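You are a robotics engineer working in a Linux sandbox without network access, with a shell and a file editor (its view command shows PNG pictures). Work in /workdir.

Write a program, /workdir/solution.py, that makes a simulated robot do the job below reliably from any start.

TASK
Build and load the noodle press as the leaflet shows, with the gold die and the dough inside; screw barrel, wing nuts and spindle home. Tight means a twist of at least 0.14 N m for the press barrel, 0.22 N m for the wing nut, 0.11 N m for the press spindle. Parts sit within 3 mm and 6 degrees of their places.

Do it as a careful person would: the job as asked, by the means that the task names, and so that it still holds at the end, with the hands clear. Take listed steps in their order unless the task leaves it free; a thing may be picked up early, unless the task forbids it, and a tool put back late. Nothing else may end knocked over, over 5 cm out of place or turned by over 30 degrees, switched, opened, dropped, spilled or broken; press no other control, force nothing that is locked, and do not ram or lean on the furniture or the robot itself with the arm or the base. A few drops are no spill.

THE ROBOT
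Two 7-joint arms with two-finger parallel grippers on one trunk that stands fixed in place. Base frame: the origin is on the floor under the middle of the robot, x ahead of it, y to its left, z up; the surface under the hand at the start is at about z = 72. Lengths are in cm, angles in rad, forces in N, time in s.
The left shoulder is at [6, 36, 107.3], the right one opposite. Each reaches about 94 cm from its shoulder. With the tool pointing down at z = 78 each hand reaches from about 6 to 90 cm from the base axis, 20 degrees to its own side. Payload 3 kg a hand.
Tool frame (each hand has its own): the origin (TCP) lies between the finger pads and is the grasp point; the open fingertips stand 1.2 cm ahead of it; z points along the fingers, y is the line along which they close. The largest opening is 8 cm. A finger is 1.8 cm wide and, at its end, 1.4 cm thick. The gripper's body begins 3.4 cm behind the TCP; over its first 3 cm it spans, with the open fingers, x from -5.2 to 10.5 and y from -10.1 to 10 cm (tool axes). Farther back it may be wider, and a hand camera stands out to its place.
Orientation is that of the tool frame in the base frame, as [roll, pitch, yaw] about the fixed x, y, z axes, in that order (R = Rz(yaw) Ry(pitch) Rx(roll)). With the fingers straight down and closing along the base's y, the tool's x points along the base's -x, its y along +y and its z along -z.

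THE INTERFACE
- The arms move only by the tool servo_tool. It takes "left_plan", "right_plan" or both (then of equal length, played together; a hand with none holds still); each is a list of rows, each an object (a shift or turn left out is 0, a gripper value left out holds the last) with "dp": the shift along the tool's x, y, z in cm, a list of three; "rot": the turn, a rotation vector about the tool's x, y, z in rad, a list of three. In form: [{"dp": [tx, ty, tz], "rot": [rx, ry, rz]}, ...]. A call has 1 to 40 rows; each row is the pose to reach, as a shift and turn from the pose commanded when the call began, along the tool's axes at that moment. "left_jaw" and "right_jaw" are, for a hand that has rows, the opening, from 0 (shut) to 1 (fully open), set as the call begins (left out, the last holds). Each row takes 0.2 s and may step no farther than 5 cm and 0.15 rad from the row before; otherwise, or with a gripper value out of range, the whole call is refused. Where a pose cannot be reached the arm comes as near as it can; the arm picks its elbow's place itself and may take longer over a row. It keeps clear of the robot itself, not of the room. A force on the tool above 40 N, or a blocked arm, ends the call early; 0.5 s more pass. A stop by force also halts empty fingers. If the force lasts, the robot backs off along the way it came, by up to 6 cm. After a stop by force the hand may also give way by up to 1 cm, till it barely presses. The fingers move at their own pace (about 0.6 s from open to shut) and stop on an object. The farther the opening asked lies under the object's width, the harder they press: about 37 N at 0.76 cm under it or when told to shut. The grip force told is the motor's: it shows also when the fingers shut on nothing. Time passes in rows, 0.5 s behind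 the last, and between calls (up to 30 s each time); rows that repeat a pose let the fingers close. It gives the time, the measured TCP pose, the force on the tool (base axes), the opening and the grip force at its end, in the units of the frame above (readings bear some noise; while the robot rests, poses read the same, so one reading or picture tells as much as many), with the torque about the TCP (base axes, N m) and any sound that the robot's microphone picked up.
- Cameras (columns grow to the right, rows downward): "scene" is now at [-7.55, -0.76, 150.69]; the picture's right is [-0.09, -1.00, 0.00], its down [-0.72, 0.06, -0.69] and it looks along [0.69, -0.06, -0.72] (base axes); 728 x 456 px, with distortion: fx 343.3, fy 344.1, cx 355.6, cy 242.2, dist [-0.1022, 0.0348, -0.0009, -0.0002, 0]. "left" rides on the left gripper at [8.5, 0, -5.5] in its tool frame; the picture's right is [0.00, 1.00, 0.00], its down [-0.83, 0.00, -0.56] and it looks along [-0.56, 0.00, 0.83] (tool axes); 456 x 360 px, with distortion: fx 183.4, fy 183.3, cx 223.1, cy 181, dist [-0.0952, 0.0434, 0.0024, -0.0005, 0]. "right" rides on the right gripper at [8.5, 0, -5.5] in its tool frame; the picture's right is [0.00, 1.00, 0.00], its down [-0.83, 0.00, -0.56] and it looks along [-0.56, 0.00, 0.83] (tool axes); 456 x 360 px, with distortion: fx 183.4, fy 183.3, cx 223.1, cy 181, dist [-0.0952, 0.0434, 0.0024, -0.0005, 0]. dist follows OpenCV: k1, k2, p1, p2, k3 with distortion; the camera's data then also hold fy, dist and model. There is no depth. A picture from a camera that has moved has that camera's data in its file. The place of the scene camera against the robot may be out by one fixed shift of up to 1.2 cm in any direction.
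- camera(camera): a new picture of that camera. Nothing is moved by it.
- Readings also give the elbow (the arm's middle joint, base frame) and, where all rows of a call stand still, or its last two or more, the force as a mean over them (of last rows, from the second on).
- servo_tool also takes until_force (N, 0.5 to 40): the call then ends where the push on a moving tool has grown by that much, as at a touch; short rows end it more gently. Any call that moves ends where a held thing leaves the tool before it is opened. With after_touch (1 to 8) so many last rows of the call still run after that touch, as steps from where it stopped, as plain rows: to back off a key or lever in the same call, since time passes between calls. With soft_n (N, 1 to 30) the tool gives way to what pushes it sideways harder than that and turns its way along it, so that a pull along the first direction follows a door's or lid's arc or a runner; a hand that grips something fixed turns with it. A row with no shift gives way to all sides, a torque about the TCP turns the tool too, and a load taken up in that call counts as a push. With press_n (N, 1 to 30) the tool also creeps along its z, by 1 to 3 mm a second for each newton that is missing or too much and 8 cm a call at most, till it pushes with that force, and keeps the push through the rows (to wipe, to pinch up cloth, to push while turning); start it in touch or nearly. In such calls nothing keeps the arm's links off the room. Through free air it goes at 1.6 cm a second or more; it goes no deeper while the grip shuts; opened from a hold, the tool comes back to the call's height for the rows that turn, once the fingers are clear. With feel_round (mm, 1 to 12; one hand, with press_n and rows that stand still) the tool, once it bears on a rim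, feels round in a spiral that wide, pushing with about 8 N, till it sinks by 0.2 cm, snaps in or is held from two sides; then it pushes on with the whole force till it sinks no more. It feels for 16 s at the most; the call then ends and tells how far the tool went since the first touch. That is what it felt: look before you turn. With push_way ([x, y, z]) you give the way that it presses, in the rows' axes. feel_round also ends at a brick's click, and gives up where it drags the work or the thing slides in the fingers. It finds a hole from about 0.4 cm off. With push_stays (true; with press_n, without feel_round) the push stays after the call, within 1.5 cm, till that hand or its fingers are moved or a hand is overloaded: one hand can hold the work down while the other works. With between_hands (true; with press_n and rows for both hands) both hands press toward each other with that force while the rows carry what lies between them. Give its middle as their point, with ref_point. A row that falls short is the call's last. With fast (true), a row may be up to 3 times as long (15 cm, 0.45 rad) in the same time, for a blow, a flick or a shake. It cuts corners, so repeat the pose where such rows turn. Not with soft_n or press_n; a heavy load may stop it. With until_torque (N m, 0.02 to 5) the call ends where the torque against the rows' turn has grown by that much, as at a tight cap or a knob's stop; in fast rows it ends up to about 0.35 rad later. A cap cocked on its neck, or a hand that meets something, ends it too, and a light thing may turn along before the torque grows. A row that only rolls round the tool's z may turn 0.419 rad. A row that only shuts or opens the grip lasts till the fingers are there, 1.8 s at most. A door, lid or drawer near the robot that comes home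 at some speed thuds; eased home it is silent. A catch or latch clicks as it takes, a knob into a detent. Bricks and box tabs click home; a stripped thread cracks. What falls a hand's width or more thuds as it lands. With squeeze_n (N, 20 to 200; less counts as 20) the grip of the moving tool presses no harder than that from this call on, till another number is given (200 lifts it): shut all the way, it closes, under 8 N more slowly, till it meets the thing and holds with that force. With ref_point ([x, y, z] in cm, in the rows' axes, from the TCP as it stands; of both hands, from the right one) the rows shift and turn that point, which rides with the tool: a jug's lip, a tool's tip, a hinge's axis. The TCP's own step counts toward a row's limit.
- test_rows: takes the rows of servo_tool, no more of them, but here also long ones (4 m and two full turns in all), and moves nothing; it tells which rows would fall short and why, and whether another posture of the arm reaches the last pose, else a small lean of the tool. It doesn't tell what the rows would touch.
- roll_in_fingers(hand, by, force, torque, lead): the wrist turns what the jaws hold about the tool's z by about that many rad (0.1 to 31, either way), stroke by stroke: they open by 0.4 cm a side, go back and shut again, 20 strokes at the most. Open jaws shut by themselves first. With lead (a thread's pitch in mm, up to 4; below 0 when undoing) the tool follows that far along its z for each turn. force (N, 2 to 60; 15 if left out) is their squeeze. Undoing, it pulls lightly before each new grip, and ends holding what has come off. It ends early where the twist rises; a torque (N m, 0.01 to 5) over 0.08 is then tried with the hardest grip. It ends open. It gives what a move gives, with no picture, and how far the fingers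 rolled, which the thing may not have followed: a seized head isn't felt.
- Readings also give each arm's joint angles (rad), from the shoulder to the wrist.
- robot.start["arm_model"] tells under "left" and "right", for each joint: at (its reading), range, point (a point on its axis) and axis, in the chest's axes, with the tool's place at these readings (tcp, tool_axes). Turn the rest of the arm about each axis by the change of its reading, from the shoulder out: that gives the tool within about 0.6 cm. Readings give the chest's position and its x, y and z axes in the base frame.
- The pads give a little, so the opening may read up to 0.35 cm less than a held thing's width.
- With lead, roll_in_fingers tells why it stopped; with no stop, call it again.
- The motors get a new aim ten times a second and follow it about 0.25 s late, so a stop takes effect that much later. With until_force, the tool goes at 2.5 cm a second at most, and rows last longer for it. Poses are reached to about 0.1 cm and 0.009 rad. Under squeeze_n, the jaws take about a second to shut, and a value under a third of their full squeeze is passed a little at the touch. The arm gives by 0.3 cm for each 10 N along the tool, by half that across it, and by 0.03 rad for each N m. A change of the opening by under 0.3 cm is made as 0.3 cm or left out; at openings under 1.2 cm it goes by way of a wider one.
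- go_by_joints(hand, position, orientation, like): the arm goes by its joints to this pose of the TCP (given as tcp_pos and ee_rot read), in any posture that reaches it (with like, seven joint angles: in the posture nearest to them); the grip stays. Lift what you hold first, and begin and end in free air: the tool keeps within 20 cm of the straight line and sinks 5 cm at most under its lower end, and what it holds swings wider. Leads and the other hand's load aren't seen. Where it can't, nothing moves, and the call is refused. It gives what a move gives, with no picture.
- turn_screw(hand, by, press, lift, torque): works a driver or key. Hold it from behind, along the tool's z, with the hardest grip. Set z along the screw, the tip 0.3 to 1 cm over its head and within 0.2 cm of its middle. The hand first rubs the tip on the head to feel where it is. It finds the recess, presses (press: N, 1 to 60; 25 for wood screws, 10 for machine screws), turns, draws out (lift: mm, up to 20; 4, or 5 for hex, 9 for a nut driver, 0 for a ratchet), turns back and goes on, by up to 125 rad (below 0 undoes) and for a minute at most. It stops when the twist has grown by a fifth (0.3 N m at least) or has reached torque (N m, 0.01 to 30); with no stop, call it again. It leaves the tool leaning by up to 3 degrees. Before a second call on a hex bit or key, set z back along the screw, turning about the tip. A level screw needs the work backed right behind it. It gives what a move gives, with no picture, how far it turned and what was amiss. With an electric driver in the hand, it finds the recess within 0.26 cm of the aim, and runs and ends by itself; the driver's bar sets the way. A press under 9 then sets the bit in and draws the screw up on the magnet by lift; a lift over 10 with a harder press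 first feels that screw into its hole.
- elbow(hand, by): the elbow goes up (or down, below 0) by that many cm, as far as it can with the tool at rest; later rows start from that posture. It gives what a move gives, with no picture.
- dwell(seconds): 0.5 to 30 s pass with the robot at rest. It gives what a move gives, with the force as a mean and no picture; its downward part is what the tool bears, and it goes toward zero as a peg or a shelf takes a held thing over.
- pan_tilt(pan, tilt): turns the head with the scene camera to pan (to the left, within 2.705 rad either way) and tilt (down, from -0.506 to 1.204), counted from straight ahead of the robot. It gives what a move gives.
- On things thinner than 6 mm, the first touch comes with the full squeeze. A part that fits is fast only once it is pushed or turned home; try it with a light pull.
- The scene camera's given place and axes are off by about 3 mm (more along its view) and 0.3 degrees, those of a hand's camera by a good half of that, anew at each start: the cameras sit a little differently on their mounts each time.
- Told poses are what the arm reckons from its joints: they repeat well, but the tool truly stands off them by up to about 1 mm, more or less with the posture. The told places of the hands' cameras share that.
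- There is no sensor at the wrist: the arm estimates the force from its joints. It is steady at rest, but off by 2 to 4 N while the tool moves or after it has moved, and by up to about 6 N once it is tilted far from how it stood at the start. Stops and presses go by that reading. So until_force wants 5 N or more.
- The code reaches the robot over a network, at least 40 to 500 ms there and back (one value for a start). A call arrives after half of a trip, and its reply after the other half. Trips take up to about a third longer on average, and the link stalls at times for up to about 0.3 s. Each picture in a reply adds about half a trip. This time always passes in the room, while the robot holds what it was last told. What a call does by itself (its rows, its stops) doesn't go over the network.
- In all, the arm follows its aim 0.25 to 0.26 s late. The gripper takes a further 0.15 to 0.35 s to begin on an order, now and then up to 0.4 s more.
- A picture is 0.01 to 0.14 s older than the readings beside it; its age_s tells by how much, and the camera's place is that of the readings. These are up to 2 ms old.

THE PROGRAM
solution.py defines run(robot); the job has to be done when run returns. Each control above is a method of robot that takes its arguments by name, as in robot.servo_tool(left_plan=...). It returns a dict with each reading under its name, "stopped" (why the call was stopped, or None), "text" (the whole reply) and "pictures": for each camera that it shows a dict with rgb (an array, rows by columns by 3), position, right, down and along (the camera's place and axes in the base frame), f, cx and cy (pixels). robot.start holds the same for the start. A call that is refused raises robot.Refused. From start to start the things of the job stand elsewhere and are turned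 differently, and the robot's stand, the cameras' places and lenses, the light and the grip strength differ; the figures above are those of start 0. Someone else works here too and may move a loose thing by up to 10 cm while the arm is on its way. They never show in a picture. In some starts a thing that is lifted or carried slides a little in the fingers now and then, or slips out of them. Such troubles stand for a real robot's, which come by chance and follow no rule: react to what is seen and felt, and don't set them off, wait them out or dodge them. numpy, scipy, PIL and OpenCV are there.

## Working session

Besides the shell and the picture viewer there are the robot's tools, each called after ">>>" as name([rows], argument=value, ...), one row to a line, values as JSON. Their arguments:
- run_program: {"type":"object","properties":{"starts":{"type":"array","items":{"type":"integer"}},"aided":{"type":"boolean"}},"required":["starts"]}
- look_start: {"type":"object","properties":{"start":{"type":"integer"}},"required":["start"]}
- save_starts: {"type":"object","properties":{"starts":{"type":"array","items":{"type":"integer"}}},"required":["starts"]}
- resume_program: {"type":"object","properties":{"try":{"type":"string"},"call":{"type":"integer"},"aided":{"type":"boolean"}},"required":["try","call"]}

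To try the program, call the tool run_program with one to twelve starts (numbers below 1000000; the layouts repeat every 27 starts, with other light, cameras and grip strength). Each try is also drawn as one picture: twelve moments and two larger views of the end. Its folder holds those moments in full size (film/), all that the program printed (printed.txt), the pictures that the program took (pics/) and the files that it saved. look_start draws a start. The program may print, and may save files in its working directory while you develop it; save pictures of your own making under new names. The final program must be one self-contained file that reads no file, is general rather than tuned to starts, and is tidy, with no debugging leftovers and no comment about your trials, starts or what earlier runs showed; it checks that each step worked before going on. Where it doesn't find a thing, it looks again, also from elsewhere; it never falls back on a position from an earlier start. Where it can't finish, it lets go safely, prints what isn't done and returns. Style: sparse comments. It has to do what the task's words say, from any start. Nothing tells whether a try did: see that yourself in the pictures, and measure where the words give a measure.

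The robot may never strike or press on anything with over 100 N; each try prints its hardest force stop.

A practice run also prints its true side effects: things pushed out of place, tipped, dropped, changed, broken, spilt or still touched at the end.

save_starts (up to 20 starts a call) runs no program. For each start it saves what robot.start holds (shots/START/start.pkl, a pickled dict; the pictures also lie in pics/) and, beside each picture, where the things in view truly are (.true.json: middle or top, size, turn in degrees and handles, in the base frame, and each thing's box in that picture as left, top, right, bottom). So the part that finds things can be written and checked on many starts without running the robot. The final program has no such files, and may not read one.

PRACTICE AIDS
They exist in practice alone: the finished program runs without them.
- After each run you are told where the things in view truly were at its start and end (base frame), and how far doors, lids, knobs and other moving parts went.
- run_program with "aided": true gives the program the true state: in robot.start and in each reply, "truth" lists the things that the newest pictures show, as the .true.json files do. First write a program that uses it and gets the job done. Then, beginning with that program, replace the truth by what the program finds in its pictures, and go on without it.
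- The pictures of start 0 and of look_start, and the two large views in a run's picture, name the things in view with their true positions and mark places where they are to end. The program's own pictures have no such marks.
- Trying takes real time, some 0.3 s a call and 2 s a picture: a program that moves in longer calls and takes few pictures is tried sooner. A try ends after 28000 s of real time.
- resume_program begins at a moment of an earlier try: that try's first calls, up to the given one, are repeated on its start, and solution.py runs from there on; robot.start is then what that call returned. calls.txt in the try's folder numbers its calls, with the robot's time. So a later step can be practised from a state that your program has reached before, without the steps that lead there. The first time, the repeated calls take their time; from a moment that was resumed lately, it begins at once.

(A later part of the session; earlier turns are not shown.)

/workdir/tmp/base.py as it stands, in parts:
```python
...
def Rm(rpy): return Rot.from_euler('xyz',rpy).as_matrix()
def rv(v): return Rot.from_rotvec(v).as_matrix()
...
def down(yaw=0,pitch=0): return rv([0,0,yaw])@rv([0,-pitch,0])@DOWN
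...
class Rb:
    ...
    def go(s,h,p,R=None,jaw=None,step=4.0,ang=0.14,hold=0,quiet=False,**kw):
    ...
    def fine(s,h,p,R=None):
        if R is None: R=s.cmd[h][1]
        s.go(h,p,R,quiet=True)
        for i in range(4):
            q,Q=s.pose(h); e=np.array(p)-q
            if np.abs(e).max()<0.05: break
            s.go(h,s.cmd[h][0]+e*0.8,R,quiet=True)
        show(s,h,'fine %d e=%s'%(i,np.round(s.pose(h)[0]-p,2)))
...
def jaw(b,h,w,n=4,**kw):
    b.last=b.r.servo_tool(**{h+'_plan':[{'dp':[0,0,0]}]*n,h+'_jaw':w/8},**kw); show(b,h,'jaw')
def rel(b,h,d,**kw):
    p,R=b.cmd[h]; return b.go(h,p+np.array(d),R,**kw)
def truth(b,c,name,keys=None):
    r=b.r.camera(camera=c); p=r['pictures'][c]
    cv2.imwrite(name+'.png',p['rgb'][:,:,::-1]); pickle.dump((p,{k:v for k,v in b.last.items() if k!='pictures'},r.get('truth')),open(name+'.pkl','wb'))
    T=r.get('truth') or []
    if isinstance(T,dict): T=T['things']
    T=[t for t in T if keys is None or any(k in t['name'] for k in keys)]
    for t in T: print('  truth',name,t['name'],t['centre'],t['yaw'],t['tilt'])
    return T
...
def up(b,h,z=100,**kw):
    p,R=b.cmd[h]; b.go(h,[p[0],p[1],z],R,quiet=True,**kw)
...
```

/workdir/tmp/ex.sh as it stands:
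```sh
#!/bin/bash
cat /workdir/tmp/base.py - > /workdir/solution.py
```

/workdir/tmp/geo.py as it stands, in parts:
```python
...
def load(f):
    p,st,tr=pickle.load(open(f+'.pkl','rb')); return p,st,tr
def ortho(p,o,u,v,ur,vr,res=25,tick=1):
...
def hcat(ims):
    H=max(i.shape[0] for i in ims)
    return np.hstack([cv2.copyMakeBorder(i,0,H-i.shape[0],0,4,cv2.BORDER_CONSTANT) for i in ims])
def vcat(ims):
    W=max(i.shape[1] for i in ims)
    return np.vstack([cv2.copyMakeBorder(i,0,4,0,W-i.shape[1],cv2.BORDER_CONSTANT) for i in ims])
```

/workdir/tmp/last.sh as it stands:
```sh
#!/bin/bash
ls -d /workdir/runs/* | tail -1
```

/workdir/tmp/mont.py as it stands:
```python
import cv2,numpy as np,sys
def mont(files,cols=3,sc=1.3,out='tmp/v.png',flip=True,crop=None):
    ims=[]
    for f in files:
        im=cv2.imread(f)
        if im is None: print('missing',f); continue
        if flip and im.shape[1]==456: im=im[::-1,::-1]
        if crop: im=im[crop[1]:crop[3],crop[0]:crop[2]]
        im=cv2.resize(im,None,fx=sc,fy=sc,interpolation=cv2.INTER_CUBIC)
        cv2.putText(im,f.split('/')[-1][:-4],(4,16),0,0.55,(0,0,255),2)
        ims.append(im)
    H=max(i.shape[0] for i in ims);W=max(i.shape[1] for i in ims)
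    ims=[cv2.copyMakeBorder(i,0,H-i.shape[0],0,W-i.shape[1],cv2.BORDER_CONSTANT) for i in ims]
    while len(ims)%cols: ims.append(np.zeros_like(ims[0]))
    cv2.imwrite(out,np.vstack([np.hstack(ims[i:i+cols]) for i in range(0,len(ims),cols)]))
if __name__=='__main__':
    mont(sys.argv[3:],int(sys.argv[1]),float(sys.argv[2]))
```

>>> resume_program(try="018_start43", call=295, aided=true)

```text
start 43: the program ran to its end; ended at 547 s after 44 calls; force stops 0; side effects: noodle dough broken; picture: runs/019_start43/film.png
truly, at the start (base frame, cm): press bridge middle [82.0, 13.5, 74.6], turned -90.0 degrees; round-hole die middle [64.0, 9.0, 73.1], turned -90.0 degrees; noodle cup middle [64.8, -37.9, 74.4], turned -3.0 degrees; noodle dough roll middle [67.9, -16.2, 74.2], turned 104.0 degrees; piston middle [74.8, -32.7, 74.1], turned -163.0 degrees; press yoke middle [73.0, 13.5, 74.4], turned -90.0 degrees; press barrel middle [80.1, -39.4, 75.5], turned -177.0 degrees; wing nut middle [69.3, 7.1, 73.4], turned -88.0 degrees; wing nut middle [69.3, -23.4, 73.4], turned 53.0 degrees; press spindle middle [88.8, -43.4, 73.9], turned 33.0 degrees; ribbon die middle [64.0, 17.0, 73.1], turned -90.0 degrees; noodle press kit board middle [73.0, -8.0, 73.7], turned -90.0 degrees; press stand middle [77.5, -8.0, 81.7], turned -90.0 degrees
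truly, at the end (base frame, cm): press bridge middle [77.6, -7.9, 80.0], turned -91.0 degrees; noodle cup middle [77.7, -8.0, 75.4], turned -3.0 degrees; noodle dough roll middle [77.7, -8.0, 82.8], turned -168.0 degrees; piston middle [77.6, -7.9, 85.9], turned -73.0 degrees; press yoke middle [77.6, -7.9, 88.8], turned -90.0 degrees; press barrel middle [77.6, -7.9, 83.1], turned -178.0 degrees; wing nut middle [69.3, 7.4, 73.4], turned -88.0 degrees; wing nut middle [62.2, -31.3, 73.4], turned 3.0 degrees; press spindle middle [88.8, -43.4, 73.9], turned 33.0 degrees; ribbon die middle [64.0, 17.0, 73.1], turned -90.0 degrees; noodle press kit board middle [73.0, -8.0, 73.7], turned -90.0 degrees; press stand middle [77.6, -8.0, 81.7], turned -90.0 degrees
56.9
r go e=[0.14 0.06 0.03] [-0.002 -0.003  0.004] [69.64, -23.04, 74.08] F [-0.1, -1.0, -1.2] T [0.07, -0.01, -0.15] o 3.88 0.2 t 459.1
r jaw [69.62, -23.03, 74.06] F [0.3, -1.1, -1.6] T [0.16, 0.0, -0.08] o 1.56 17.5 t 465.3
  truth a0 wing nut [69.3, 7.4, 73.4] -88.0 90
  truth a0 wing nut [69.9, -23.3, 73.4] 56.0 91
  truth a1 wing nut [69.3, 7.4, 73.4] -88.0 90
  truth a1 wing nut [69.8, -23.4, 83.3] 56.0 91
r go e=[0.14 0.07 0.55] [0.004 0.    0.006] [62.14, -30.93, 74.05] F [0.3, -1.0, -0.3] T [0.27, -0.11, -0.21] o 1.56 17.8 t 472.0
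   > stopped in row 7 (right hand): the force on the tool changed by as much as was asked; the commanded pose now lies on the row's line, as far along as the tool got
r jaw [62.14, -30.93, 74.05] F [0.2, -1.1, -0.5] T [0.26, -0.09, -0.21] o 3.96 0.0 t 474.0
  truth a2 wing nut [69.3, 7.4, 73.4] -88.0 90
  truth a2 wing nut [62.2, -31.3, 73.4] 3.0 90
r go e=[-0.05 -0.04 -0.01] [ 0.001 -0.006 -0.002] [66.12, -31.34, 76.08] F [-1.1, -0.2, -0.7] T [0.06, -0.01, -0.17] o 7.96 0.0 t 483.5
  truth n1 wing nut [69.3, 7.4, 73.4] -88.0 90
  truth n1 wing nut [62.2, -31.3, 73.4] 3.0 90
r go e=[-0.04  0.01  0.02] [-0.006  0.002 -0.008] [65.08, -31.29, 76.36] F [-1.8, -0.5, 1.1] T [0.06, -0.06, -0.2] o 7.96 0.0 t 492.6
  truth n2 wing nut [69.3, 7.4, 73.4] -88.0 90
  truth n2 wing nut [62.2, -31.3, 73.4] 3.0 90
r go e=[-0.07 -0.04 -0.  ] [-0.    -0.002 -0.004] [63.28, -31.34, 77.38] F [0.6, 0.5, -1.6] T [-0.12, -0.19, -0.31] o 7.96 0.1 t 501.4
  truth n3 wing nut [69.3, 7.4, 73.4] -88.0 90
  truth n3 wing nut [62.2, -31.3, 73.4] 3.0 90
r go e=[-0.07  0.   -0.01] [ 0.003  0.    -0.009] [62.13, -28.38, 76.33] F [0.0, -1.2, -0.6] T [0.15, -0.1, -0.2] o 7.96 0.0 t 512.1
  truth n4 wing nut [69.3, 7.4, 73.4] -88.0 90
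  truth n4 wing nut [62.2, -31.3, 73.4] 3.0 90
r go e=[-0.05  0.03 -0.03] [-0.005 -0.003 -0.001] [62.15, -30.12, 77.35] F [-2.5, -0.3, 0.5] T [-0.07, -0.29, -0.22] o 7.96 0.1 t 520.7
  truth n5 wing nut [69.3, 7.4, 73.4] -88.0 90
  truth n5 wing nut [62.2, -31.3, 73.4] 3.0 90
r go e=[-0.07 -0.03 -0.04] [-0.001  0.    -0.003] [62.13, -34.25, 76.3] F [-0.7, -0.5, -0.8] T [0.06, -0.02, -0.12] o 7.96 0.1 t 533.6
  truth n6 wing nut [69.3, 7.4, 73.4] -88.0 90
  truth n6 wing nut [62.2, -31.3, 73.4] 3.0 90
r go e=[-0.1  -0.01 -0.04] [-0.002 -0.003 -0.009] [62.1, -32.46, 77.34] F [-0.1, -1.1, -1.0] T [0.0, -0.07, 0.03] o 7.96 0.0 t 542.2
  truth n7 wing nut [69.3, 7.4, 73.4] -88.0 90
  truth n7 wing nut [62.2, -31.3, 73.4] 3.0 90
```

```bash
cd /workdir; d=$(tmp/last.sh); cat $d/printed.txt; tail -1 $d/calls.txt; python3 - <<E
import sys; sys.path.insert(0,'tmp')
from mont import mont
mont(['$d/%s.png'%n for n in 'a0 a1 n1 n2 n3 n4 n5 n6 n7'.split()],3,3.2,crop=(140,90,320,240))
E
```

```text
r fine 1 e=[ 0.02  0.04 -0.04] [69.52, -23.06, 76.36] F [-2.5, -1.5, -1.3] T [0.08, -0.14, 0.03] o 3.88 0.1 t 456.9
r go e=[0.14 0.06 0.03] [-0.002 -0.003  0.004] [69.64, -23.04, 74.08] F [-0.1, -1.0, -1.2] T [0.07, -0.01, -0.15] o 3.88 0.2 t 459.1
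r jaw [69.62, -23.03, 74.06] F [0.3, -1.1, -1.6] T [0.16, 0.0, -0.08] o 1.56 17.5 t 465.3
  truth a0 wing nut [69.3, 7.4, 73.4] -88.0 90
  truth a0 wing nut [69.9, -23.3, 73.4] 56.0 91
  truth a1 wing nut [69.3, 7.4, 73.4] -88.0 90
  truth a1 wing nut [69.8, -23.4, 83.3] 56.0 91
r go e=[0.14 0.07 0.55] [0.004 0.    0.006] [62.14, -30.93, 74.05] F [0.3, -1.0, -0.3] T [0.27, -0.11, -0.21] o 1.56 17.8 t 472.0
   > stopped in row 7 (right hand): the force on the tool changed by as much as was asked; the commanded pose now lies on the row's line, as far along as the tool got
r jaw [62.14, -30.93, 74.05] F [0.2, -1.1, -0.5] T [0.26, -0.09, -0.21] o 3.96 0.0 t 474.0
  truth a2 wing nut [69.3, 7.4, 73.4] -88.0 90
  truth a2 wing nut [62.2, -31.3, 73.4] 3.0 90
r go e=[-0.05 -0.04 -0.01] [ 0.001 -0.006 -0.002] [66.12, -31.34, 76.08] F [-1.1, -0.2, -0.7] T [0.06, -0.01, -0.17] o 7.96 0.0 t 483.5
  truth n1 wing nut [69.3, 7.4, 73.4] -88.0 90
  truth n1 wing nut [62.2, -31.3, 73.4] 3.0 90
r go e=[-0.04  0.01  0.02] [-0.006  0.002 -0.008] [65.08, -31.29, 76.36] F [-1.8, -0.5, 1.1] T [0.06, -0.06, -0.2] o 7.96 0.0 t 492.6
  truth n2 wing nut [69.3, 7.4, 73.4] -88.0 90
  truth n2 wing nut [62.2, -31.3, 73.4] 3.0 90
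r go e=[-0.07 -0.04 -0.  ] [-0.    -0.002 -0.004] [63.28, -31.34, 77.38] F [0.6, 0.5, -1.6] T [-0.12, -0.19, -0.31] o 7.96 0.1 t 501.4
  truth n3 wing nut [69.3, 7.4, 73.4] -88.0 90
  truth n3 wing nut [62.2, -31.3, 73.4] 3.0 90
r go e=[-0.07  0.   -0.01] [ 0.003  0.    -0.009] [62.13, -28.38, 76.33] F [0.0, -1.2, -0.6] T [0.15, -0.1, -0.2] o 7.96 0.0 t 512.1
  truth n4 wing nut [69.3, 7.4, 73.4] -88.0 90
  truth n4 wing nut [62.2, -31.3, 73.4] 3.0 90
r go e=[-0.05  0.03 -0.03] [-0.005 -0.003 -0.001] [62.15, -30.12, 77.35] F [-2.5, -0.3, 0.5] T [-0.07, -0.29, -0.22] o 7.96 0.1 t 520.7
  truth n5 wing nut [69.3, 7.4, 73.4] -88.0 90
  truth n5 wing nut [62.2, -31.3, 73.4] 3.0 90
r go e=[-0.07 -0.03 -0.04] [-0.001  0.    -0.003] [62.13, -34.25, 76.3] F [-0.7, -0.5, -0.8] T [0.06, -0.02, -0.12] o 7.96 0.1 t 533.6
  truth n6 wing nut [69.3, 7.4, 73.4] -88.0 90
  truth n6 wing nut [62.2, -31.3, 73.4] 3.0 90
r go e=[-0.1  -0.01 -0.04] [-0.002 -0.003 -0.009] [62.1, -32.46, 77.34] F [-0.1, -1.1, -1.0] T [0.0, -0.07, 0.03] o 7.96 0.0 t 542.2
  truth n7 wing nut [69.3, 7.4, 73.4] -88.0 90
  truth n7 wing nut [62.2, -31.3, 73.4] 3.0 90
339 546.8 s servo_tool
```

View /workdir/tmp/v.png

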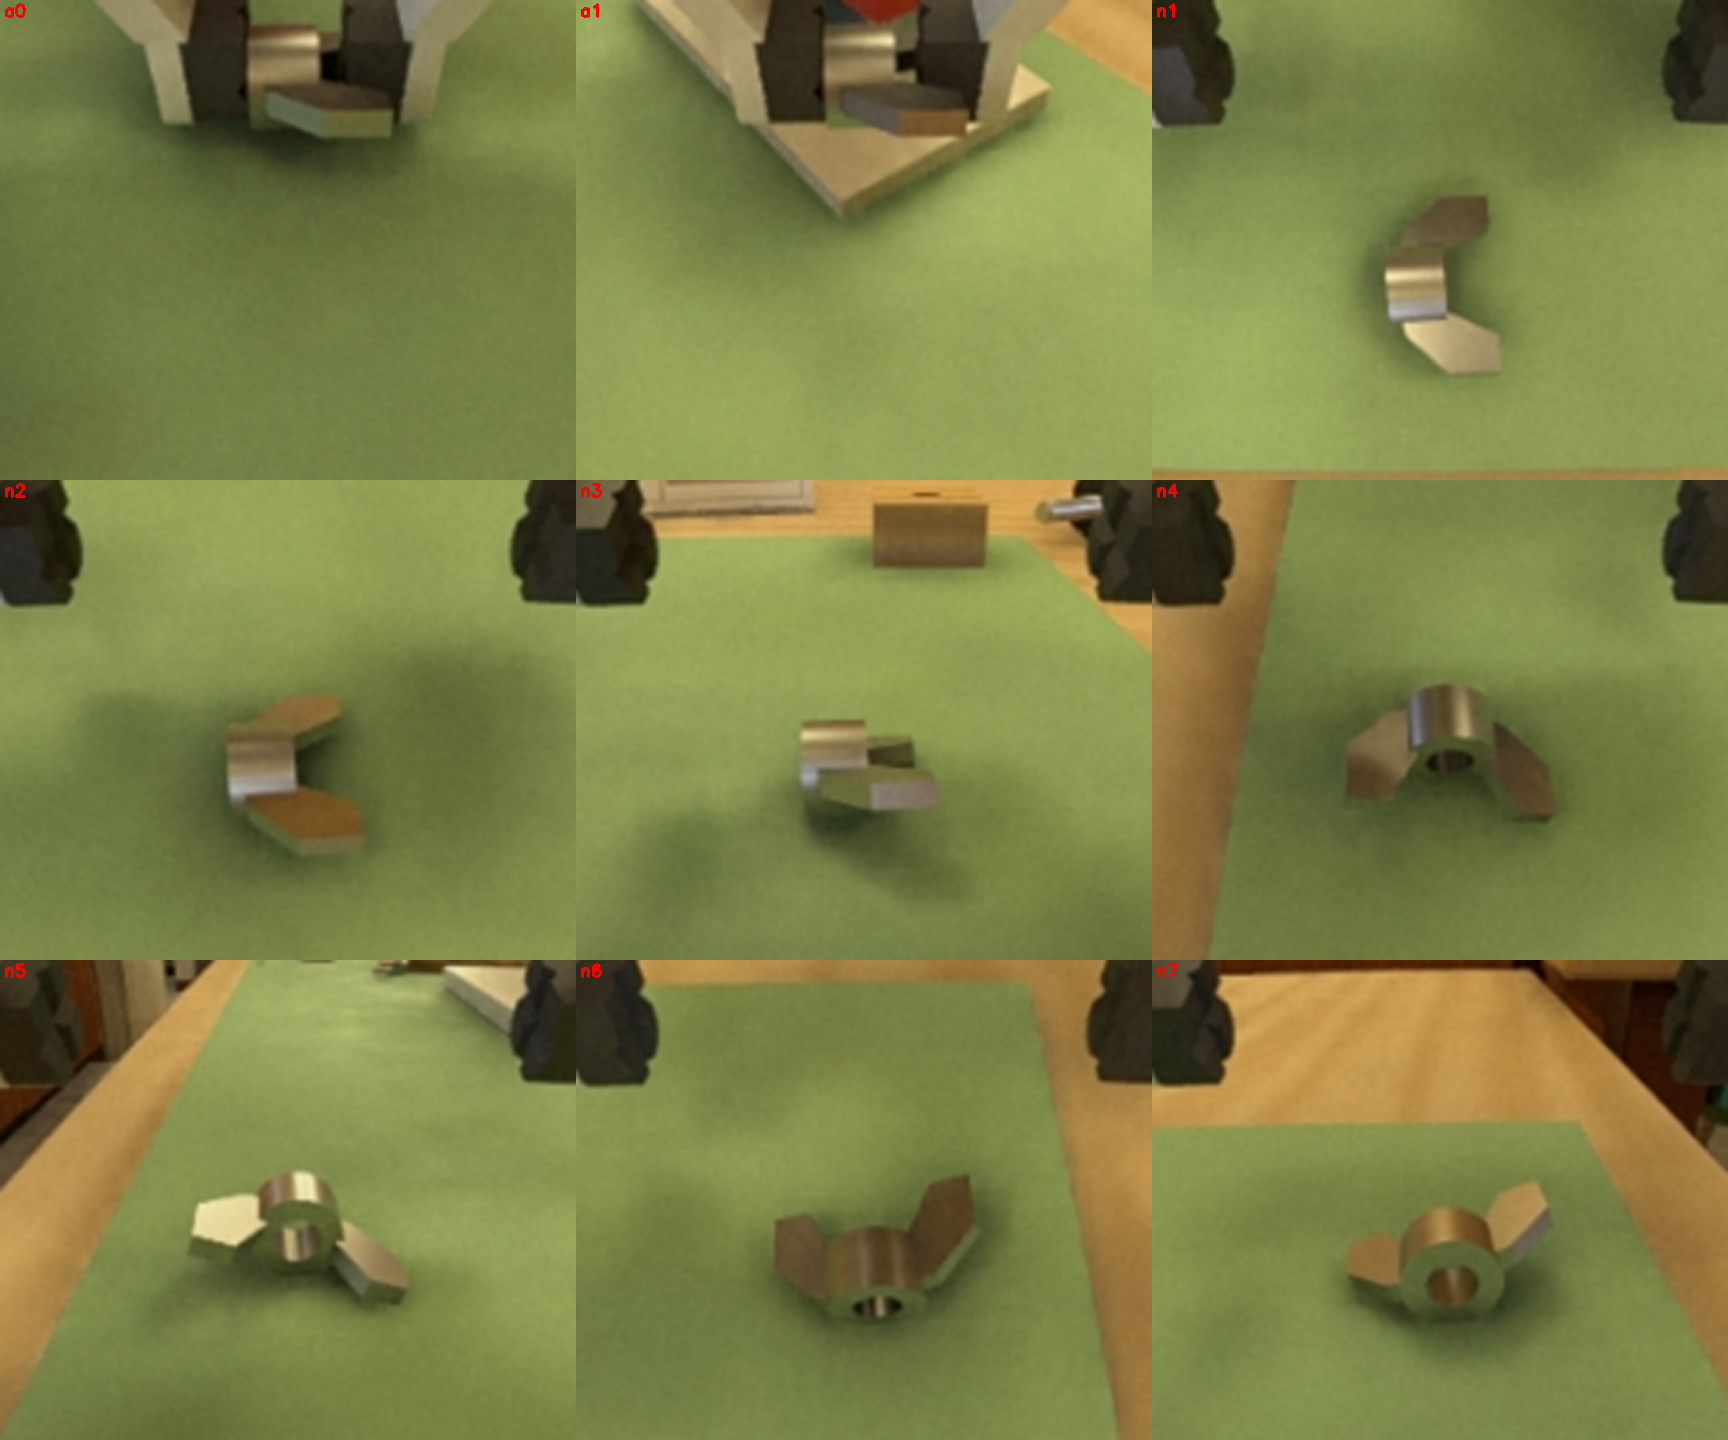

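```bash
cd /workdir; python3 - <<'E'
import sys; sys.path.insert(0,'tmp')
from geo import *
c=np.array([62.2,-31.3,73.45]); y=np.radians(3); r=np.radians(20)
w=np.array([np.cos(y)*np.cos(r),np.sin(y)*np.cos(r),-np.sin(r)]); u=np.array([np.sin(y),-np.cos(y),0]); n=np.cross(u,w); print(n)
ims=[]
for f in ('n1','n2'):
    p,st,tr=load('runs/019_start43/'+f); ims.append(ortho(p,c+0.2*n*np.sign(n[2]),w,u,(-2.5,2.5),(1.6,-1.6),res=130,tick=0.5))
p,st,tr=load('runs/019_start43/n7'); a=ortho(p,c-1.05*u,[1,0,0],[0,0,1],(-2.5,2.5),(1.6,-1.6),res=130,tick=0.5)
p,st,tr=load('runs/019_start43/n5'); b=ortho(p,c+1.05*u,[1,0,0],[0,0,1],(-2.5,2.5),(1.6,-1.6),res=130,tick=0.5)
cv2.imwrite('tmp/v.png',vcat([hcat(ims),hcat([a,b])]))
E
```

```text
[0.34155142 0.01789995 0.93969262]
```

View /workdir/tmp/v.png

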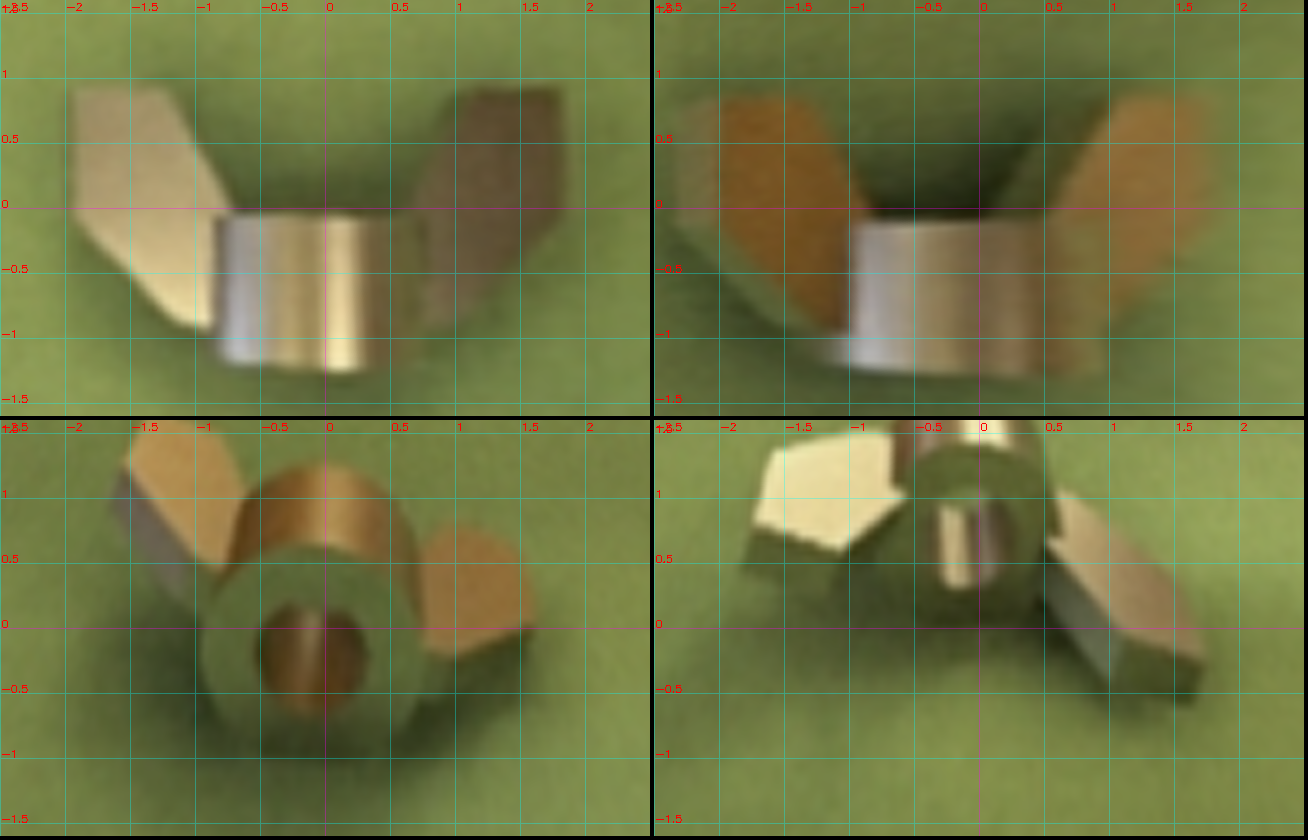

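```bash
cd /workdir; python3 - <<'E'
import pickle,json
s=pickle.load(open('shots/0/start.pkl','rb'))
print([k for k in s])
print(json.dumps(s['arm_model'],indent=None)[:3500])
print(s['text'][:3000])
E
cat runs/019_start43/calls.txt | tail -3
```

```text
['stopped', 'text', 'time', 'left_tcp_pos', 'left_ee_rot', 'left_contact_force', 'left_ft_torque', 'left_opening', 'left_grasp_force', 'left_joint angles', 'left_elbow', 'right_tcp_pos', 'right_ee_rot', 'right_contact_force', 'right_ft_torque', 'right_opening', 'right_grasp_force', 'right_joint angles', 'right_elbow', 'chest position', 'chest axes', 'head pan, tilt', 'pictures', 'arm_model']
{"left": {"at": [0.24103, 0.01676, 0.08465, 2.12668, -0.00157, 0.99728, 0.32673], "range": [[-2.86234, 2.86234], [-1.72788, 1.72788], [-2.86234, 2.86234], [0.10472, 3.03687], [-2.86234, 2.86234], [-0.57596, 3.12414], [-3.64774, 2.07694]], "point": [[6.0, 36.0, 0.0], [6.0, 36.0, 0.0], [6.51, 35.87, 31.6], [14.33, 33.23, 31.46], [49.13, 21.46, 17.59], [49.13, 21.46, 17.59], [57.48, 18.63, 6.9]], "axis": [[0.0, 0.0, -1.0], [0.2387, 0.9711, 0.0], [-0.0162, 0.004, -0.9999], [0.32, 0.9474, -0.0014], [-0.7961, 0.2697, 0.5417], [0.3208, 0.9471, 0.0], [-0.0009, 0.0003, 1.0]], "slides": [false, false, false, false, false, false, false], "tcp": [57.49, 18.63, -3.1], "tool_axes": [[-1.0, -0.0002, -0.0009], [-0.0002, 1.0, -0.0003], [0.0009, -0.0003, -1.0]]}, "right": {"at": [0.09704, -0.11484, 0.09966, 2.27818, 0.01169, 0.97407, 0.19268], "range": [[-2.86234, 2.86234], [-1.72788, 1.72788], [-2.86234, 2.86234], [0.10472, 3.03687], [-2.86234, 2.86234], [-0.57596, 3.12414], [-3.64774, 2.07694]], "point": [[6.0, -36.0, 0.0], [6.0, -36.0, 0.0], [2.4, -36.35, 31.39], [10.43, -34.74, 32.33], [46.22, -27.81, 17.71], [46.22, -27.81, 17.71], [54.91, -26.16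, 7.05]], "axis": [[0.0, 0.0, 1.0], [-0.0969, 0.9953, 0.0], [-0.1141, -0.0111, 0.9934], [-0.1947, 0.9808, -0.0114], [0.8146, 0.1552, -0.5588], [-0.1883, 0.9821, -0.0017], [0.0039, -0.001, -1.0]], "slides": [false, false, false, false, false, false, false], "tcp": [54.95, -26.17, -2.95], "tool_axes": [[-1.0, 0.0033, -0.0039], [0.0033, 1.0, -0.0009], [0.0039, -0.001, -1.0]]}}
time: 0.0
left_tcp_pos: [57.51, 18.64, 104.2]
left_ee_rot: [3.141, 0.002, -3.141]
left_contact_force: [0.0, 0.0, 0.0]
left_ft_torque: [0.0, 0.0, 0.0]
left_opening: 7.99
left_grasp_force: 0.0
left_joint angles: [0.241, 0.017, 0.086, 2.128, -0.002, 0.997, 0.326]
left_elbow: [14.29, 33.2, 138.79]
right_tcp_pos: [54.93, -26.15, 104.35]
right_ee_rot: [-3.14, 0.004, 3.138]
right_contact_force: [0.0, 0.0, 0.0]
right_ft_torque: [0.0, 0.0, 0.0]
right_opening: 7.99
right_grasp_force: 0.2
right_joint angles: [0.098, -0.115, 0.099, 2.278, 0.012, 0.974, 0.192]
right_elbow: [10.39, -34.71, 139.6]
chest position: [-0.0, -0.0, 107.3]
chest axes: [[1.0, 0.0, 0.0], [0.0, 1.0, 0.0], [0.0, 0.0, 1.0]]
head pan, tilt: [-0.086, 0.803]
337 542.3 s camera
338 543.8 s servo_tool
339 546.8 s servo_tool
```

```bash
cd /workdir; python3 - <<'E'
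import sys,glob; sys.path.insert(0,'tmp')
from geo import *
for f in sorted(glob.glob('runs/019_start43/*.pkl'))+sorted(glob.glob('runs/004_start0/*.pkl'))+sorted(glob.glob('runs/005_start0/*.pkl')):
    try: o=pickle.load(open(f,'rb')); p,st=o[:2]
    except Exception as e: print(f,e); continue
    h='right' if np.linalg.norm(np.array(st['right_tcp_pos'])-p['position'])<11 else 'left'
    R=Rm(st[h+'_ee_rot'])
    print(f[5:-4].ljust(22),h[0],np.round(st[h+'_tcp_pos'],0),'z',np.round(R[:,2],2),'x',np.round(R[:,0],2),np.round(st[h+'_joint angles'],2),np.round(st[h+'_elbow']))
E
```

```text
019_start43/a0         r [ 70. -23.  74.] z [ 0. -0. -1.] x [-0.6 -0.8  0. ] [ 0.08  0.82  0.12  1.76 -0.17  0.56 -0.62] [ 35. -33. 123.]
019_start43/a1         r [ 70. -23.  84.] z [ 0. -0. -1.] x [-0.6 -0.8  0. ] [ 0.05  0.62  0.16  1.83 -0.14  0.71 -0.64] [ 31. -33. 128.]
019_start43/a2         r [ 62. -31.  90.] z [ 0.  0. -1.] x [-1.    0.01 -0.  ] [ 0.11  0.29 -0.02  2.17  0.01  0.68  0.08] [ 23. -34. 135.]
019_start43/n1         r [ 66. -31.  76.] z [-0.55  0.   -0.83] x [-0.83  0.    0.55] [ 0.07  0.97 -0.01  1.35  0.04  1.41  0.04] [ 37. -34. 118.]
019_start43/n2         r [ 65. -31.  76.] z [-0.1 -0.  -1. ] x [-1.    0.01  0.1 ] [ 0.09  0.67 -0.01  1.95  0.02  0.62  0.07] [ 32. -34. 127.]
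019_start43/n3         r [ 63. -31.  77.] z [ 0.4  -0.   -0.92] x [-0.92  0.   -0.4 ] [ 0.18  0.61 -0.11  2.31 -0.1  -0.18  0.21] [ 30. -33. 128.]
019_start43/n4         r [ 62. -28.  76.] z [-0.   -0.09 -1.  ] x [-0.01 -1.    0.09] [-0.05  0.62  0.18  2.09 -0.42  0.49 -1.09] [ 31. -36. 128.]
019_start43/n5         r [ 62. -30.  77.] z [ 0.    0.39 -0.92] x [-0.   -0.92 -0.39] [-0.42  0.64  0.45  2.13  0.31  0.45 -1.9 ] [ 30. -43. 128.]
019_start43/n6         r [ 62. -34.  76.] z [-0.    0.09 -1.  ] x [0.   1.   0.09] [ 0.08  0.59 -0.04  2.13  0.29  0.43  1.35] [ 30. -34. 129.]
019_start43/n7         r [ 62. -32.  77.] z [-0.   -0.4  -0.92] x [ 0.01  0.92 -0.4 ] [ 0.5   0.64 -0.37  2.08 -0.35  0.56  2.08] [ 29. -26. 128.]
004_start0/barrel      r [ 69. -31.  83.] z [-0.48  0.   -0.88] x [-0.88  0.    0.48] [0.05 0.88 0.03 1.31 0.02 1.45 0.07] [ 36. -34. 121.]
004_start0/barrel2     r [ 64. -31.  84.] z [ 0.31  0.   -0.95] x [-0.95  0.   -0.31] [ 0.13  0.43 -0.05  2.3  -0.07  0.1   0.16] [ 26. -34. 133.]
004_start0/bridge      l [79. 19. 95.] z [-0.22  0.   -0.98] x [-0.98 -0.    0.22] [ 0.25  1.18 -0.12  0.45  0.15  1.72  0.2 ] [ 38.  29. 112.]
004_start0/bridge2     l [79. 24. 82.] z [ 0.3  -0.   -0.95] x [-0.95 -0.   -0.3 ] [ 0.27  0.81 -0.11  1.63  0.05  0.41  0.17] [ 34.  29. 123.]
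004_start0/cup         l [64.  2. 81.] z [-0.48  0.   -0.88] x [-0.88  0.    0.48] [0.36 1.04 0.16 1.1  0.08 1.46 0.45] [ 35.  24. 116.]
004_start0/cup2        l [61.  2. 82.] z [ 0.01  0.   -1.  ] x [-1.   -0.   -0.01] [ 0.49  0.64  0.06  1.83 -0.08  0.65  0.61] [ 28.  23. 128.]
004_start0/leaf0       l [ 93.  13. 100.] z [ 0.59  0.09 -0.8 ] x [-0.79 -0.11 -0.6 ] [ 0.32  1.25 -0.08  0.46 -0.26  0.86  0.58] [ 37.  26. 109.]
004_start0/leaf1       l [ 93.  13. 100.] z [ 0.59  0.09 -0.8 ] x [-0.79 -0.11 -0.6 ] [ 0.32  1.28 -0.08  0.42 -0.25  0.88  0.57] [ 37.  26. 109.]
004_start0/leaf2       l [ 93.  12. 100.] z [ 0.59  0.09 -0.8 ] x [-0.79 -0.11 -0.6 ] [ 0.32  1.27 -0.09  0.44 -0.25  0.87  0.57] [ 37.  26. 109.]
004_start0/leaf3       l [94. 13. 98.] z [ 0.59  0.09 -0.8 ] x [-0.79 -0.12 -0.6 ] [ 0.37  1.26 -0.25  0.51 -0.09  0.8   0.56] [ 37.  26. 109.]
004_start0/leaf4       l [93. 13. 98.] z [ 0.59  0.09 -0.8 ] x [-0.79 -0.12 -0.6 ] [ 0.36  1.31 -0.25  0.44 -0.08  0.83  0.56] [ 37.  26. 108.]
004_start0/leaf5       l [93. 13. 97.] z [ 0.59  0.09 -0.8 ] x [-0.79 -0.12 -0.6 ] [ 0.37  1.3  -0.25  0.45 -0.08  0.83  0.56] [ 37.  26. 108.]
004_start0/nutA        l [72. 18. 80.] z [-0.44 -0.04 -0.9 ] x [-0.9  -0.    0.44] [0.17 1.09 0.09 1.02 0.06 1.47 0.23] [ 37.  30. 114.]
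004_start0/nutA2       l [66. 14. 79.] z [ 0.    0.01 -1.  ] x [-1. -0. -0.] [ 0.32  0.69  0.03  1.85 -0.05  0.6   0.38] [ 31.  28. 126.]
004_start0/nutB        l [60. 16. 77.] z [-0.47  0.   -0.88] x [-0.88  0.    0.47] [0.21 0.79 0.12 1.67 0.07 1.15 0.27] [ 33.  29. 124.]
004_start0/nutB2       l [57. 17. 78.] z [ 0.  0. -1.] x [-0.69 -0.72 -0.  ] [ 0.48  0.52 -0.11  2.2   0.13  0.42  1.07] [ 27.  26. 130.]
004_start0/piston      r [ 76. -14.  80.] z [ 0.01  0.   -1.  ] x [-1.    0.   -0.01] [ 0.27  0.91  0.04  1.39 -0.04  0.83  0.33] [ 35. -28. 120.]
004_start0/post        l [77.  9. 95.] z [ 0.3   0.01 -0.95] x [-0.95  0.   -0.3 ] [ 0.39  0.66 -0.01  1.52 -0.18  0.68  0.51] [ 30.  26. 127.]
004_start0/spindle     r [ 85. -30.  82.] z [-0.04 -0.   -1.  ] x [-1.    0.    0.04] [ 0.07  1.32  0.02  0.56 -0.02  1.3   0.08] [ 39. -34. 107.]
004_start0/spindle2    r [ 87. -30.  81.] z [ 0.05 -0.01 -1.  ] x [-0.97  0.24 -0.05] [ 0.09  1.41 -0.01  0.46 -0.01  1.23  0.33] [ 38. -33. 104.]
004_start0/stand       l [ 72.   7. 102.] z [-0.32  0.   -0.95] x [-0.95  0.    0.32] [0.35 1.03 0.07 0.56 0.06 1.85 0.4 ] [ 35.  25. 116.]
004_start0/stand2      l [66.  2. 92.] z [ 0.49 -0.   -0.87] x [-0.87 -0.   -0.49] [ 0.74  0.48 -0.24  1.96 -0.49  0.31  0.99] [ 24.  23. 131.]
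004_start0/yoke        l [76. 23. 82.] z [-0.41  0.   -0.91] x [-0.91 -0.    0.41] [ 0.16  1.34 -0.02  0.49  0.08  1.73  0.15] [ 38.  31. 106.]
005_start0/hand0       r [ 50. -12. 116.] z [-0.    0.78 -0.62] x [-0.01 -0.62 -0.78] [ 0.48 -0.31 -0.2   2.33  0.96  1.06 -1.77] [  5. -38. 140.]
005_start0/hand1       r [ 50. -12. 116.] z [-0.    0.78 -0.62] x [-0.01 -0.62 -0.78] [ 0.48 -0.31 -0.2   2.33  0.96  1.06 -1.77] [  5. -38. 140.]
005_start0/hand2       r [ 50. -12. 116.] z [-0.    0.78 -0.62] x [-0.01 -0.62 -0.78] [ 0.48 -0.31 -0.2   2.33  0.96  1.06 -1.77] [  5. -38. 140.]
005_start0/hand3       r [ 50. -12. 116.] z [-0.    0.78 -0.62] x [-0.01 -0.62 -0.78] [ 0.48 -0.31 -0.2   2.33  0.96  1.06 -1.77] [  5. -38. 140.]
005_start0/hand4       r [ 50. -12. 116.] z [-0.    0.78 -0.62] x [-0.01 -0.62 -0.78] [ 0.48 -0.31 -0.2   2.33  0.96  1.06 -1.77] [  5. -38. 140.]
005_start0/hand5       r [ 50. -12. 116.] z [-0.    0.78 -0.62] x [-0.01 -0.62 -0.78] [ 0.48 -0.31 -0.2   2.33  0.96  1.06 -1.77] [  5. -38. 140.]
005_start0/hand6       r [ 50. -12. 116.] z [-0.    0.78 -0.62] x [-0.01 -0.62 -0.78] [ 0.48 -0.31 -0.2   2.33  0.96  1.06 -1.77] [  5. -38. 140.]
005_start0/hand7       r [ 50. -12. 116.] z [-0.    0.78 -0.62] x [-0.01 -0.62 -0.78] [ 0.48 -0.31 -0.2   2.33  0.96  1.06 -1.76] [  5. -38. 140.]
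005_start0/post1       r [75. -6. 92.] z [ 0.66  0.21 -0.72] x [-0.69 -0.21 -0.69] [ 0.56  0.66 -0.23  1.85 -0.46 -0.13  0.61] [ 29. -24. 127.]
005_start0/post2       r [76. -6. 88.] z [ 0.38  0.11 -0.92] x [-0.88 -0.28 -0.39] [ 0.26  0.74  0.16  1.62 -0.36  0.4   0.36] [ 32. -28. 125.]
005_start0/post3       r [69.  0. 89.] z [ 0.43  0.09 -0.9 ] x [-0.88 -0.18 -0.44] [ 0.46  0.63  0.05  1.78 -0.5   0.34  0.74] [ 28. -24. 128.]
005_start0/shut        l [ 50.  12. 105.] z [-0. -0. -1.] x [-0.  1. -0.] [ 0.36 -0.12  0.13  2.26  0.02  1.   -1.09] [ 10.  33. 140.]
005_start0/third       l [ 50.  12. 105.] z [ 0.  0. -1.] x [-1. -0. -0.] [ 0.27 -0.12  0.22  2.26  0.03  0.99  0.48] [ 10.  33. 140.]
```

```bash
cd /workdir; tmp/ex.sh <<'E'
def J(b,h): print('    q',b.last[h+'_joint angles'],b.last[h+'_elbow'])
def run(robot):
    b=Rb(robot); h='right'; L='left'
    c=np.array([62.2,-31.3,73.45]); y=np.radians(3); w=np.array([np.cos(y),np.sin(y),0]); u=np.array([np.sin(y),-np.cos(y),0]); ez=np.array([0,0,1.])
    R0=down(y-np.pi/2)
    R=rv(w*np.radians(48))@R0
    R=rv(-u*np.radians(12))@R
    print(R)
    g=c+0.55*u+0.55*ez+0.25*u
    b.go(h,g+[0,0,12],R0,jaw=5.2,quiet=True)
    b.go(h,g+[0,0,8],R); J(b,h)
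    b.fine(h,g+[0,0,2.5]); truth(b,h,'a0',['wing'])
    b.go(h,g-[0,0,0.3],step=0.2,until_force=7); rel(b,h,[0,0,0.1]); jaw(b,h,0,squeeze_n=20)
    truth(b,h,'a1',['wing'])
    up(b,h,84); truth(b,h,'a2',['wing'])
    R2=rv(-w*np.radians(29))@R0
    b.go(h,[62,-31,84],R2); J(b,h); truth(b,h,'a3',['wing'])
    rel(b,h,[0,0,-8.3],quiet=True); rel(b,h,[0,0,-1.8],step=0.15,until_force=6)
    truth(b,h,'a4',['wing'])
    jaw(b,h,5.2); truth(b,h,'a5',['wing']); up(b,h,84)
    b.go(h,[62,-31,86],down(0),jaw=8); truth(b,h,'a6',['wing'])
E
```

```text
(no output)
```

>>> resume_program(try="019_start43", call=339, aided=true)

```text
start 43: the program ran to its end; ended at 576 s after 20 calls; force stops 0; side effects: noodle dough broken; picture: runs/020_start43/film.png
truly, at the start (base frame, cm): press bridge middle [82.0, 13.5, 74.6], turned -90.0 degrees; round-hole die middle [64.0, 9.0, 73.1], turned -90.0 degrees; noodle cup middle [64.8, -37.9, 74.4], turned -3.0 degrees; noodle dough roll middle [67.9, -16.2, 74.2], turned 104.0 degrees; piston middle [74.8, -32.7, 74.1], turned -163.0 degrees; press yoke middle [73.0, 13.5, 74.4], turned -90.0 degrees; press barrel middle [80.1, -39.4, 75.5], turned -177.0 degrees; wing nut middle [69.3, 7.1, 73.4], turned -88.0 degrees; wing nut middle [69.3, -23.4, 73.4], turned 53.0 degrees; press spindle middle [88.8, -43.4, 73.9], turned 33.0 degrees; ribbon die middle [64.0, 17.0, 73.1], turned -90.0 degrees; noodle press kit board middle [73.0, -8.0, 73.7], turned -90.0 degrees; press stand middle [77.5, -8.0, 81.7], turned -90.0 degrees
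truly, at the end (base frame, cm): press bridge middle [77.6, -7.9, 80.0], turned -91.0 degrees; noodle cup middle [77.7, -8.0, 75.4], turned -3.0 degrees; piston middle [77.6, -7.9, 85.9], turned -73.0 degrees; press yoke middle [77.6, -7.9, 88.8], turned -90.0 degrees; press barrel middle [77.6, -7.9, 83.1], turned -178.0 degrees; wing nut middle [69.3, 7.4, 73.4], turned -88.0 degrees; wing nut middle [64.4, -28.1, 73.4], turned 20.0 degrees; press spindle middle [88.8, -43.4, 73.9], turned 33.0 degrees; noodle press kit board middle [73.0, -8.0, 73.7], turned -90.0 degrees; ribbon die middle [64.0, 17.0, 73.1], turned -90.0 degrees; press stand middle [77.6, -8.0, 81.7], turned -90.0 degrees
[[ 0.11927716  0.97680708 -0.17782261]
 [ 0.67629994  0.05119229  0.73484539]
 [ 0.72690533 -0.20791169 -0.6545085 ]]
r go e=[ 0.03 -0.02  0.06] [ 0.003 -0.002 -0.001] [62.27, -32.12, 82.06] F [-1.8, -1.2, 2.8] T [0.03, -0.21, -0.5] o 5.16 0.1 t 551.6
    q [-0.066, 0.648, -0.089, 1.878, 0.906, 1.223, 0.867] [31.5, -38.4, 127.61]
r fine 0 e=[ 0.03  0.04 -0.03] [62.27, -32.06, 76.47] F [-2.5, -1.4, 2.4] T [-0.12, -0.36, -0.45] o 5.16 0.0 t 552.6
  truth a0 wing nut [69.3, 7.4, 73.4] -88.0 90
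  truth a0 wing nut [62.2, -31.3, 73.4] 3.0 90
r go e=[0.05 0.03 1.1 ] [ 0.004 -0.005 -0.005] [62.29, -32.07, 74.8] F [-2.4, -1.2, 3.3] T [-0.11, -0.28, -0.57] o 5.16 0.1 t 555.7
   > stopped in row 11 (right hand): the force on the tool changed by as much as was asked; the commanded pose now lies on the row's line, as far along as the tool got
r go e=[ 0.    0.   -0.09] [-0.001  0.003  0.002] [62.29, -32.07, 74.81] F [-2.2, -0.8, 2.1] T [-0.08, -0.25, -0.56] o 5.16 0.0 t 556.5
r jaw [62.26, -32.03, 74.89] F [-0.6, -0.8, 2.7] T [-0.09, -0.22, -0.53] o 0.0 16.0 t 559.1
  truth a1 wing nut [69.3, 7.4, 73.4] -88.0 90
  truth a1 wing nut [64.0, -28.9, 73.4] 31.0 90
  truth a2 wing nut [69.3, 7.4, 73.4] -88.0 90
  truth a2 wing nut [64.0, -28.9, 73.4] 31.0 90
r go e=[ 0.03 -0.09 -0.03] [0.002 0.009 0.004] [62.03, -31.09, 83.97] F [-0.3, -3.1, -1.3] T [0.17, 0.11, -0.06] o 0.0 16.5 t 564.0
    q [0.895, 0.595, -0.712, 2.115, -0.188, 0.675, 1.918] [24.52, -21.51, 130.0]
  truth a3 wing nut [69.3, 7.4, 73.4] -88.0 90
  truth a3 wing nut [64.0, -28.9, 73.4] 31.0 90
r go e=[-0.05  0.04  0.14] [-0.002  0.005  0.001] [61.95, -30.96, 74.04] F [0.6, -0.9, -2.8] T [-0.19, 0.23, -0.03] o 0.0 15.9 t 569.6
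   > stopped in row 12 (right hand): the force on the tool changed by as much as was asked; the commanded pose now lies on the row's line, as far along as the tool got
  truth a4 wing nut [69.3, 7.4, 73.4] -88.0 90
  truth a4 wing nut [64.3, -28.3, 73.4] 20.0 91
r jaw [61.95, -30.96, 74.05] F [1.2, -1.9, -1.6] T [-0.05, 0.23, -0.08] o 5.16 0.1 t 571.9
  truth a5 wing nut [69.3, 7.4, 73.4] -88.0 90
  truth a5 wing nut [64.4, -28.1, 73.4] 20.0 90
r go e=[ 0.04 -0.07  0.  ] [0.004 0.004 0.006] [62.04, -31.07, 86.0] F [-1.6, -0.3, -0.1] T [0.15, -0.22, -0.15] o 7.96 0.0 t 576.2
  truth a6 wing nut [69.3, 7.4, 73.4] -88.0 90
  truth a6 wing nut [64.4, -28.1, 73.4] 20.0 90
```

```bash
cd /workdir; d=$(tmp/last.sh); cat $d/printed.txt | grep -v '69.3, 7.4'; tail -1 $d/calls.txt; python3 - <<E
import sys; sys.path.insert(0,'tmp')
from mont import mont
mont(['$d/a%d.png'%n for n in range(7)],4,2.2,crop=(130,50,330,220))
E
```

```text
[[ 0.11927716  0.97680708 -0.17782261]
 [ 0.67629994  0.05119229  0.73484539]
 [ 0.72690533 -0.20791169 -0.6545085 ]]
r go e=[ 0.03 -0.02  0.06] [ 0.003 -0.002 -0.001] [62.27, -32.12, 82.06] F [-1.8, -1.2, 2.8] T [0.03, -0.21, -0.5] o 5.16 0.1 t 551.6
    q [-0.066, 0.648, -0.089, 1.878, 0.906, 1.223, 0.867] [31.5, -38.4, 127.61]
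r fine 0 e=[ 0.03  0.04 -0.03] [62.27, -32.06, 76.47] F [-2.5, -1.4, 2.4] T [-0.12, -0.36, -0.45] o 5.16 0.0 t 552.6
  truth a0 wing nut [62.2, -31.3, 73.4] 3.0 90
r go e=[0.05 0.03 1.1 ] [ 0.004 -0.005 -0.005] [62.29, -32.07, 74.8] F [-2.4, -1.2, 3.3] T [-0.11, -0.28, -0.57] o 5.16 0.1 t 555.7
   > stopped in row 11 (right hand): the force on the tool changed by as much as was asked; the commanded pose now lies on the row's line, as far along as the tool got
r go e=[ 0.    0.   -0.09] [-0.001  0.003  0.002] [62.29, -32.07, 74.81] F [-2.2, -0.8, 2.1] T [-0.08, -0.25, -0.56] o 5.16 0.0 t 556.5
r jaw [62.26, -32.03, 74.89] F [-0.6, -0.8, 2.7] T [-0.09, -0.22, -0.53] o 0.0 16.0 t 559.1
  truth a1 wing nut [64.0, -28.9, 73.4] 31.0 90
  truth a2 wing nut [64.0, -28.9, 73.4] 31.0 90
r go e=[ 0.03 -0.09 -0.03] [0.002 0.009 0.004] [62.03, -31.09, 83.97] F [-0.3, -3.1, -1.3] T [0.17, 0.11, -0.06] o 0.0 16.5 t 564.0
    q [0.895, 0.595, -0.712, 2.115, -0.188, 0.675, 1.918] [24.52, -21.51, 130.0]
  truth a3 wing nut [64.0, -28.9, 73.4] 31.0 90
r go e=[-0.05  0.04  0.14] [-0.002  0.005  0.001] [61.95, -30.96, 74.04] F [0.6, -0.9, -2.8] T [-0.19, 0.23, -0.03] o 0.0 15.9 t 569.6
   > stopped in row 12 (right hand): the force on the tool changed by as much as was asked; the commanded pose now lies on the row's line, as far along as the tool got
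  truth a4 wing nut [64.3, -28.3, 73.4] 20.0 91
r jaw [61.95, -30.96, 74.05] F [1.2, -1.9, -1.6] T [-0.05, 0.23, -0.08] o 5.16 0.1 t 571.9
  truth a5 wing nut [64.4, -28.1, 73.4] 20.0 90
r go e=[ 0.04 -0.07  0.  ] [0.004 0.004 0.006] [62.04, -31.07, 86.0] F [-1.6, -0.3, -0.1] T [0.15, -0.22, -0.15] o 7.96 0.0 t 576.2
  truth a6 wing nut [64.4, -28.1, 73.4] 20.0 90
359 576.4 s camera
```

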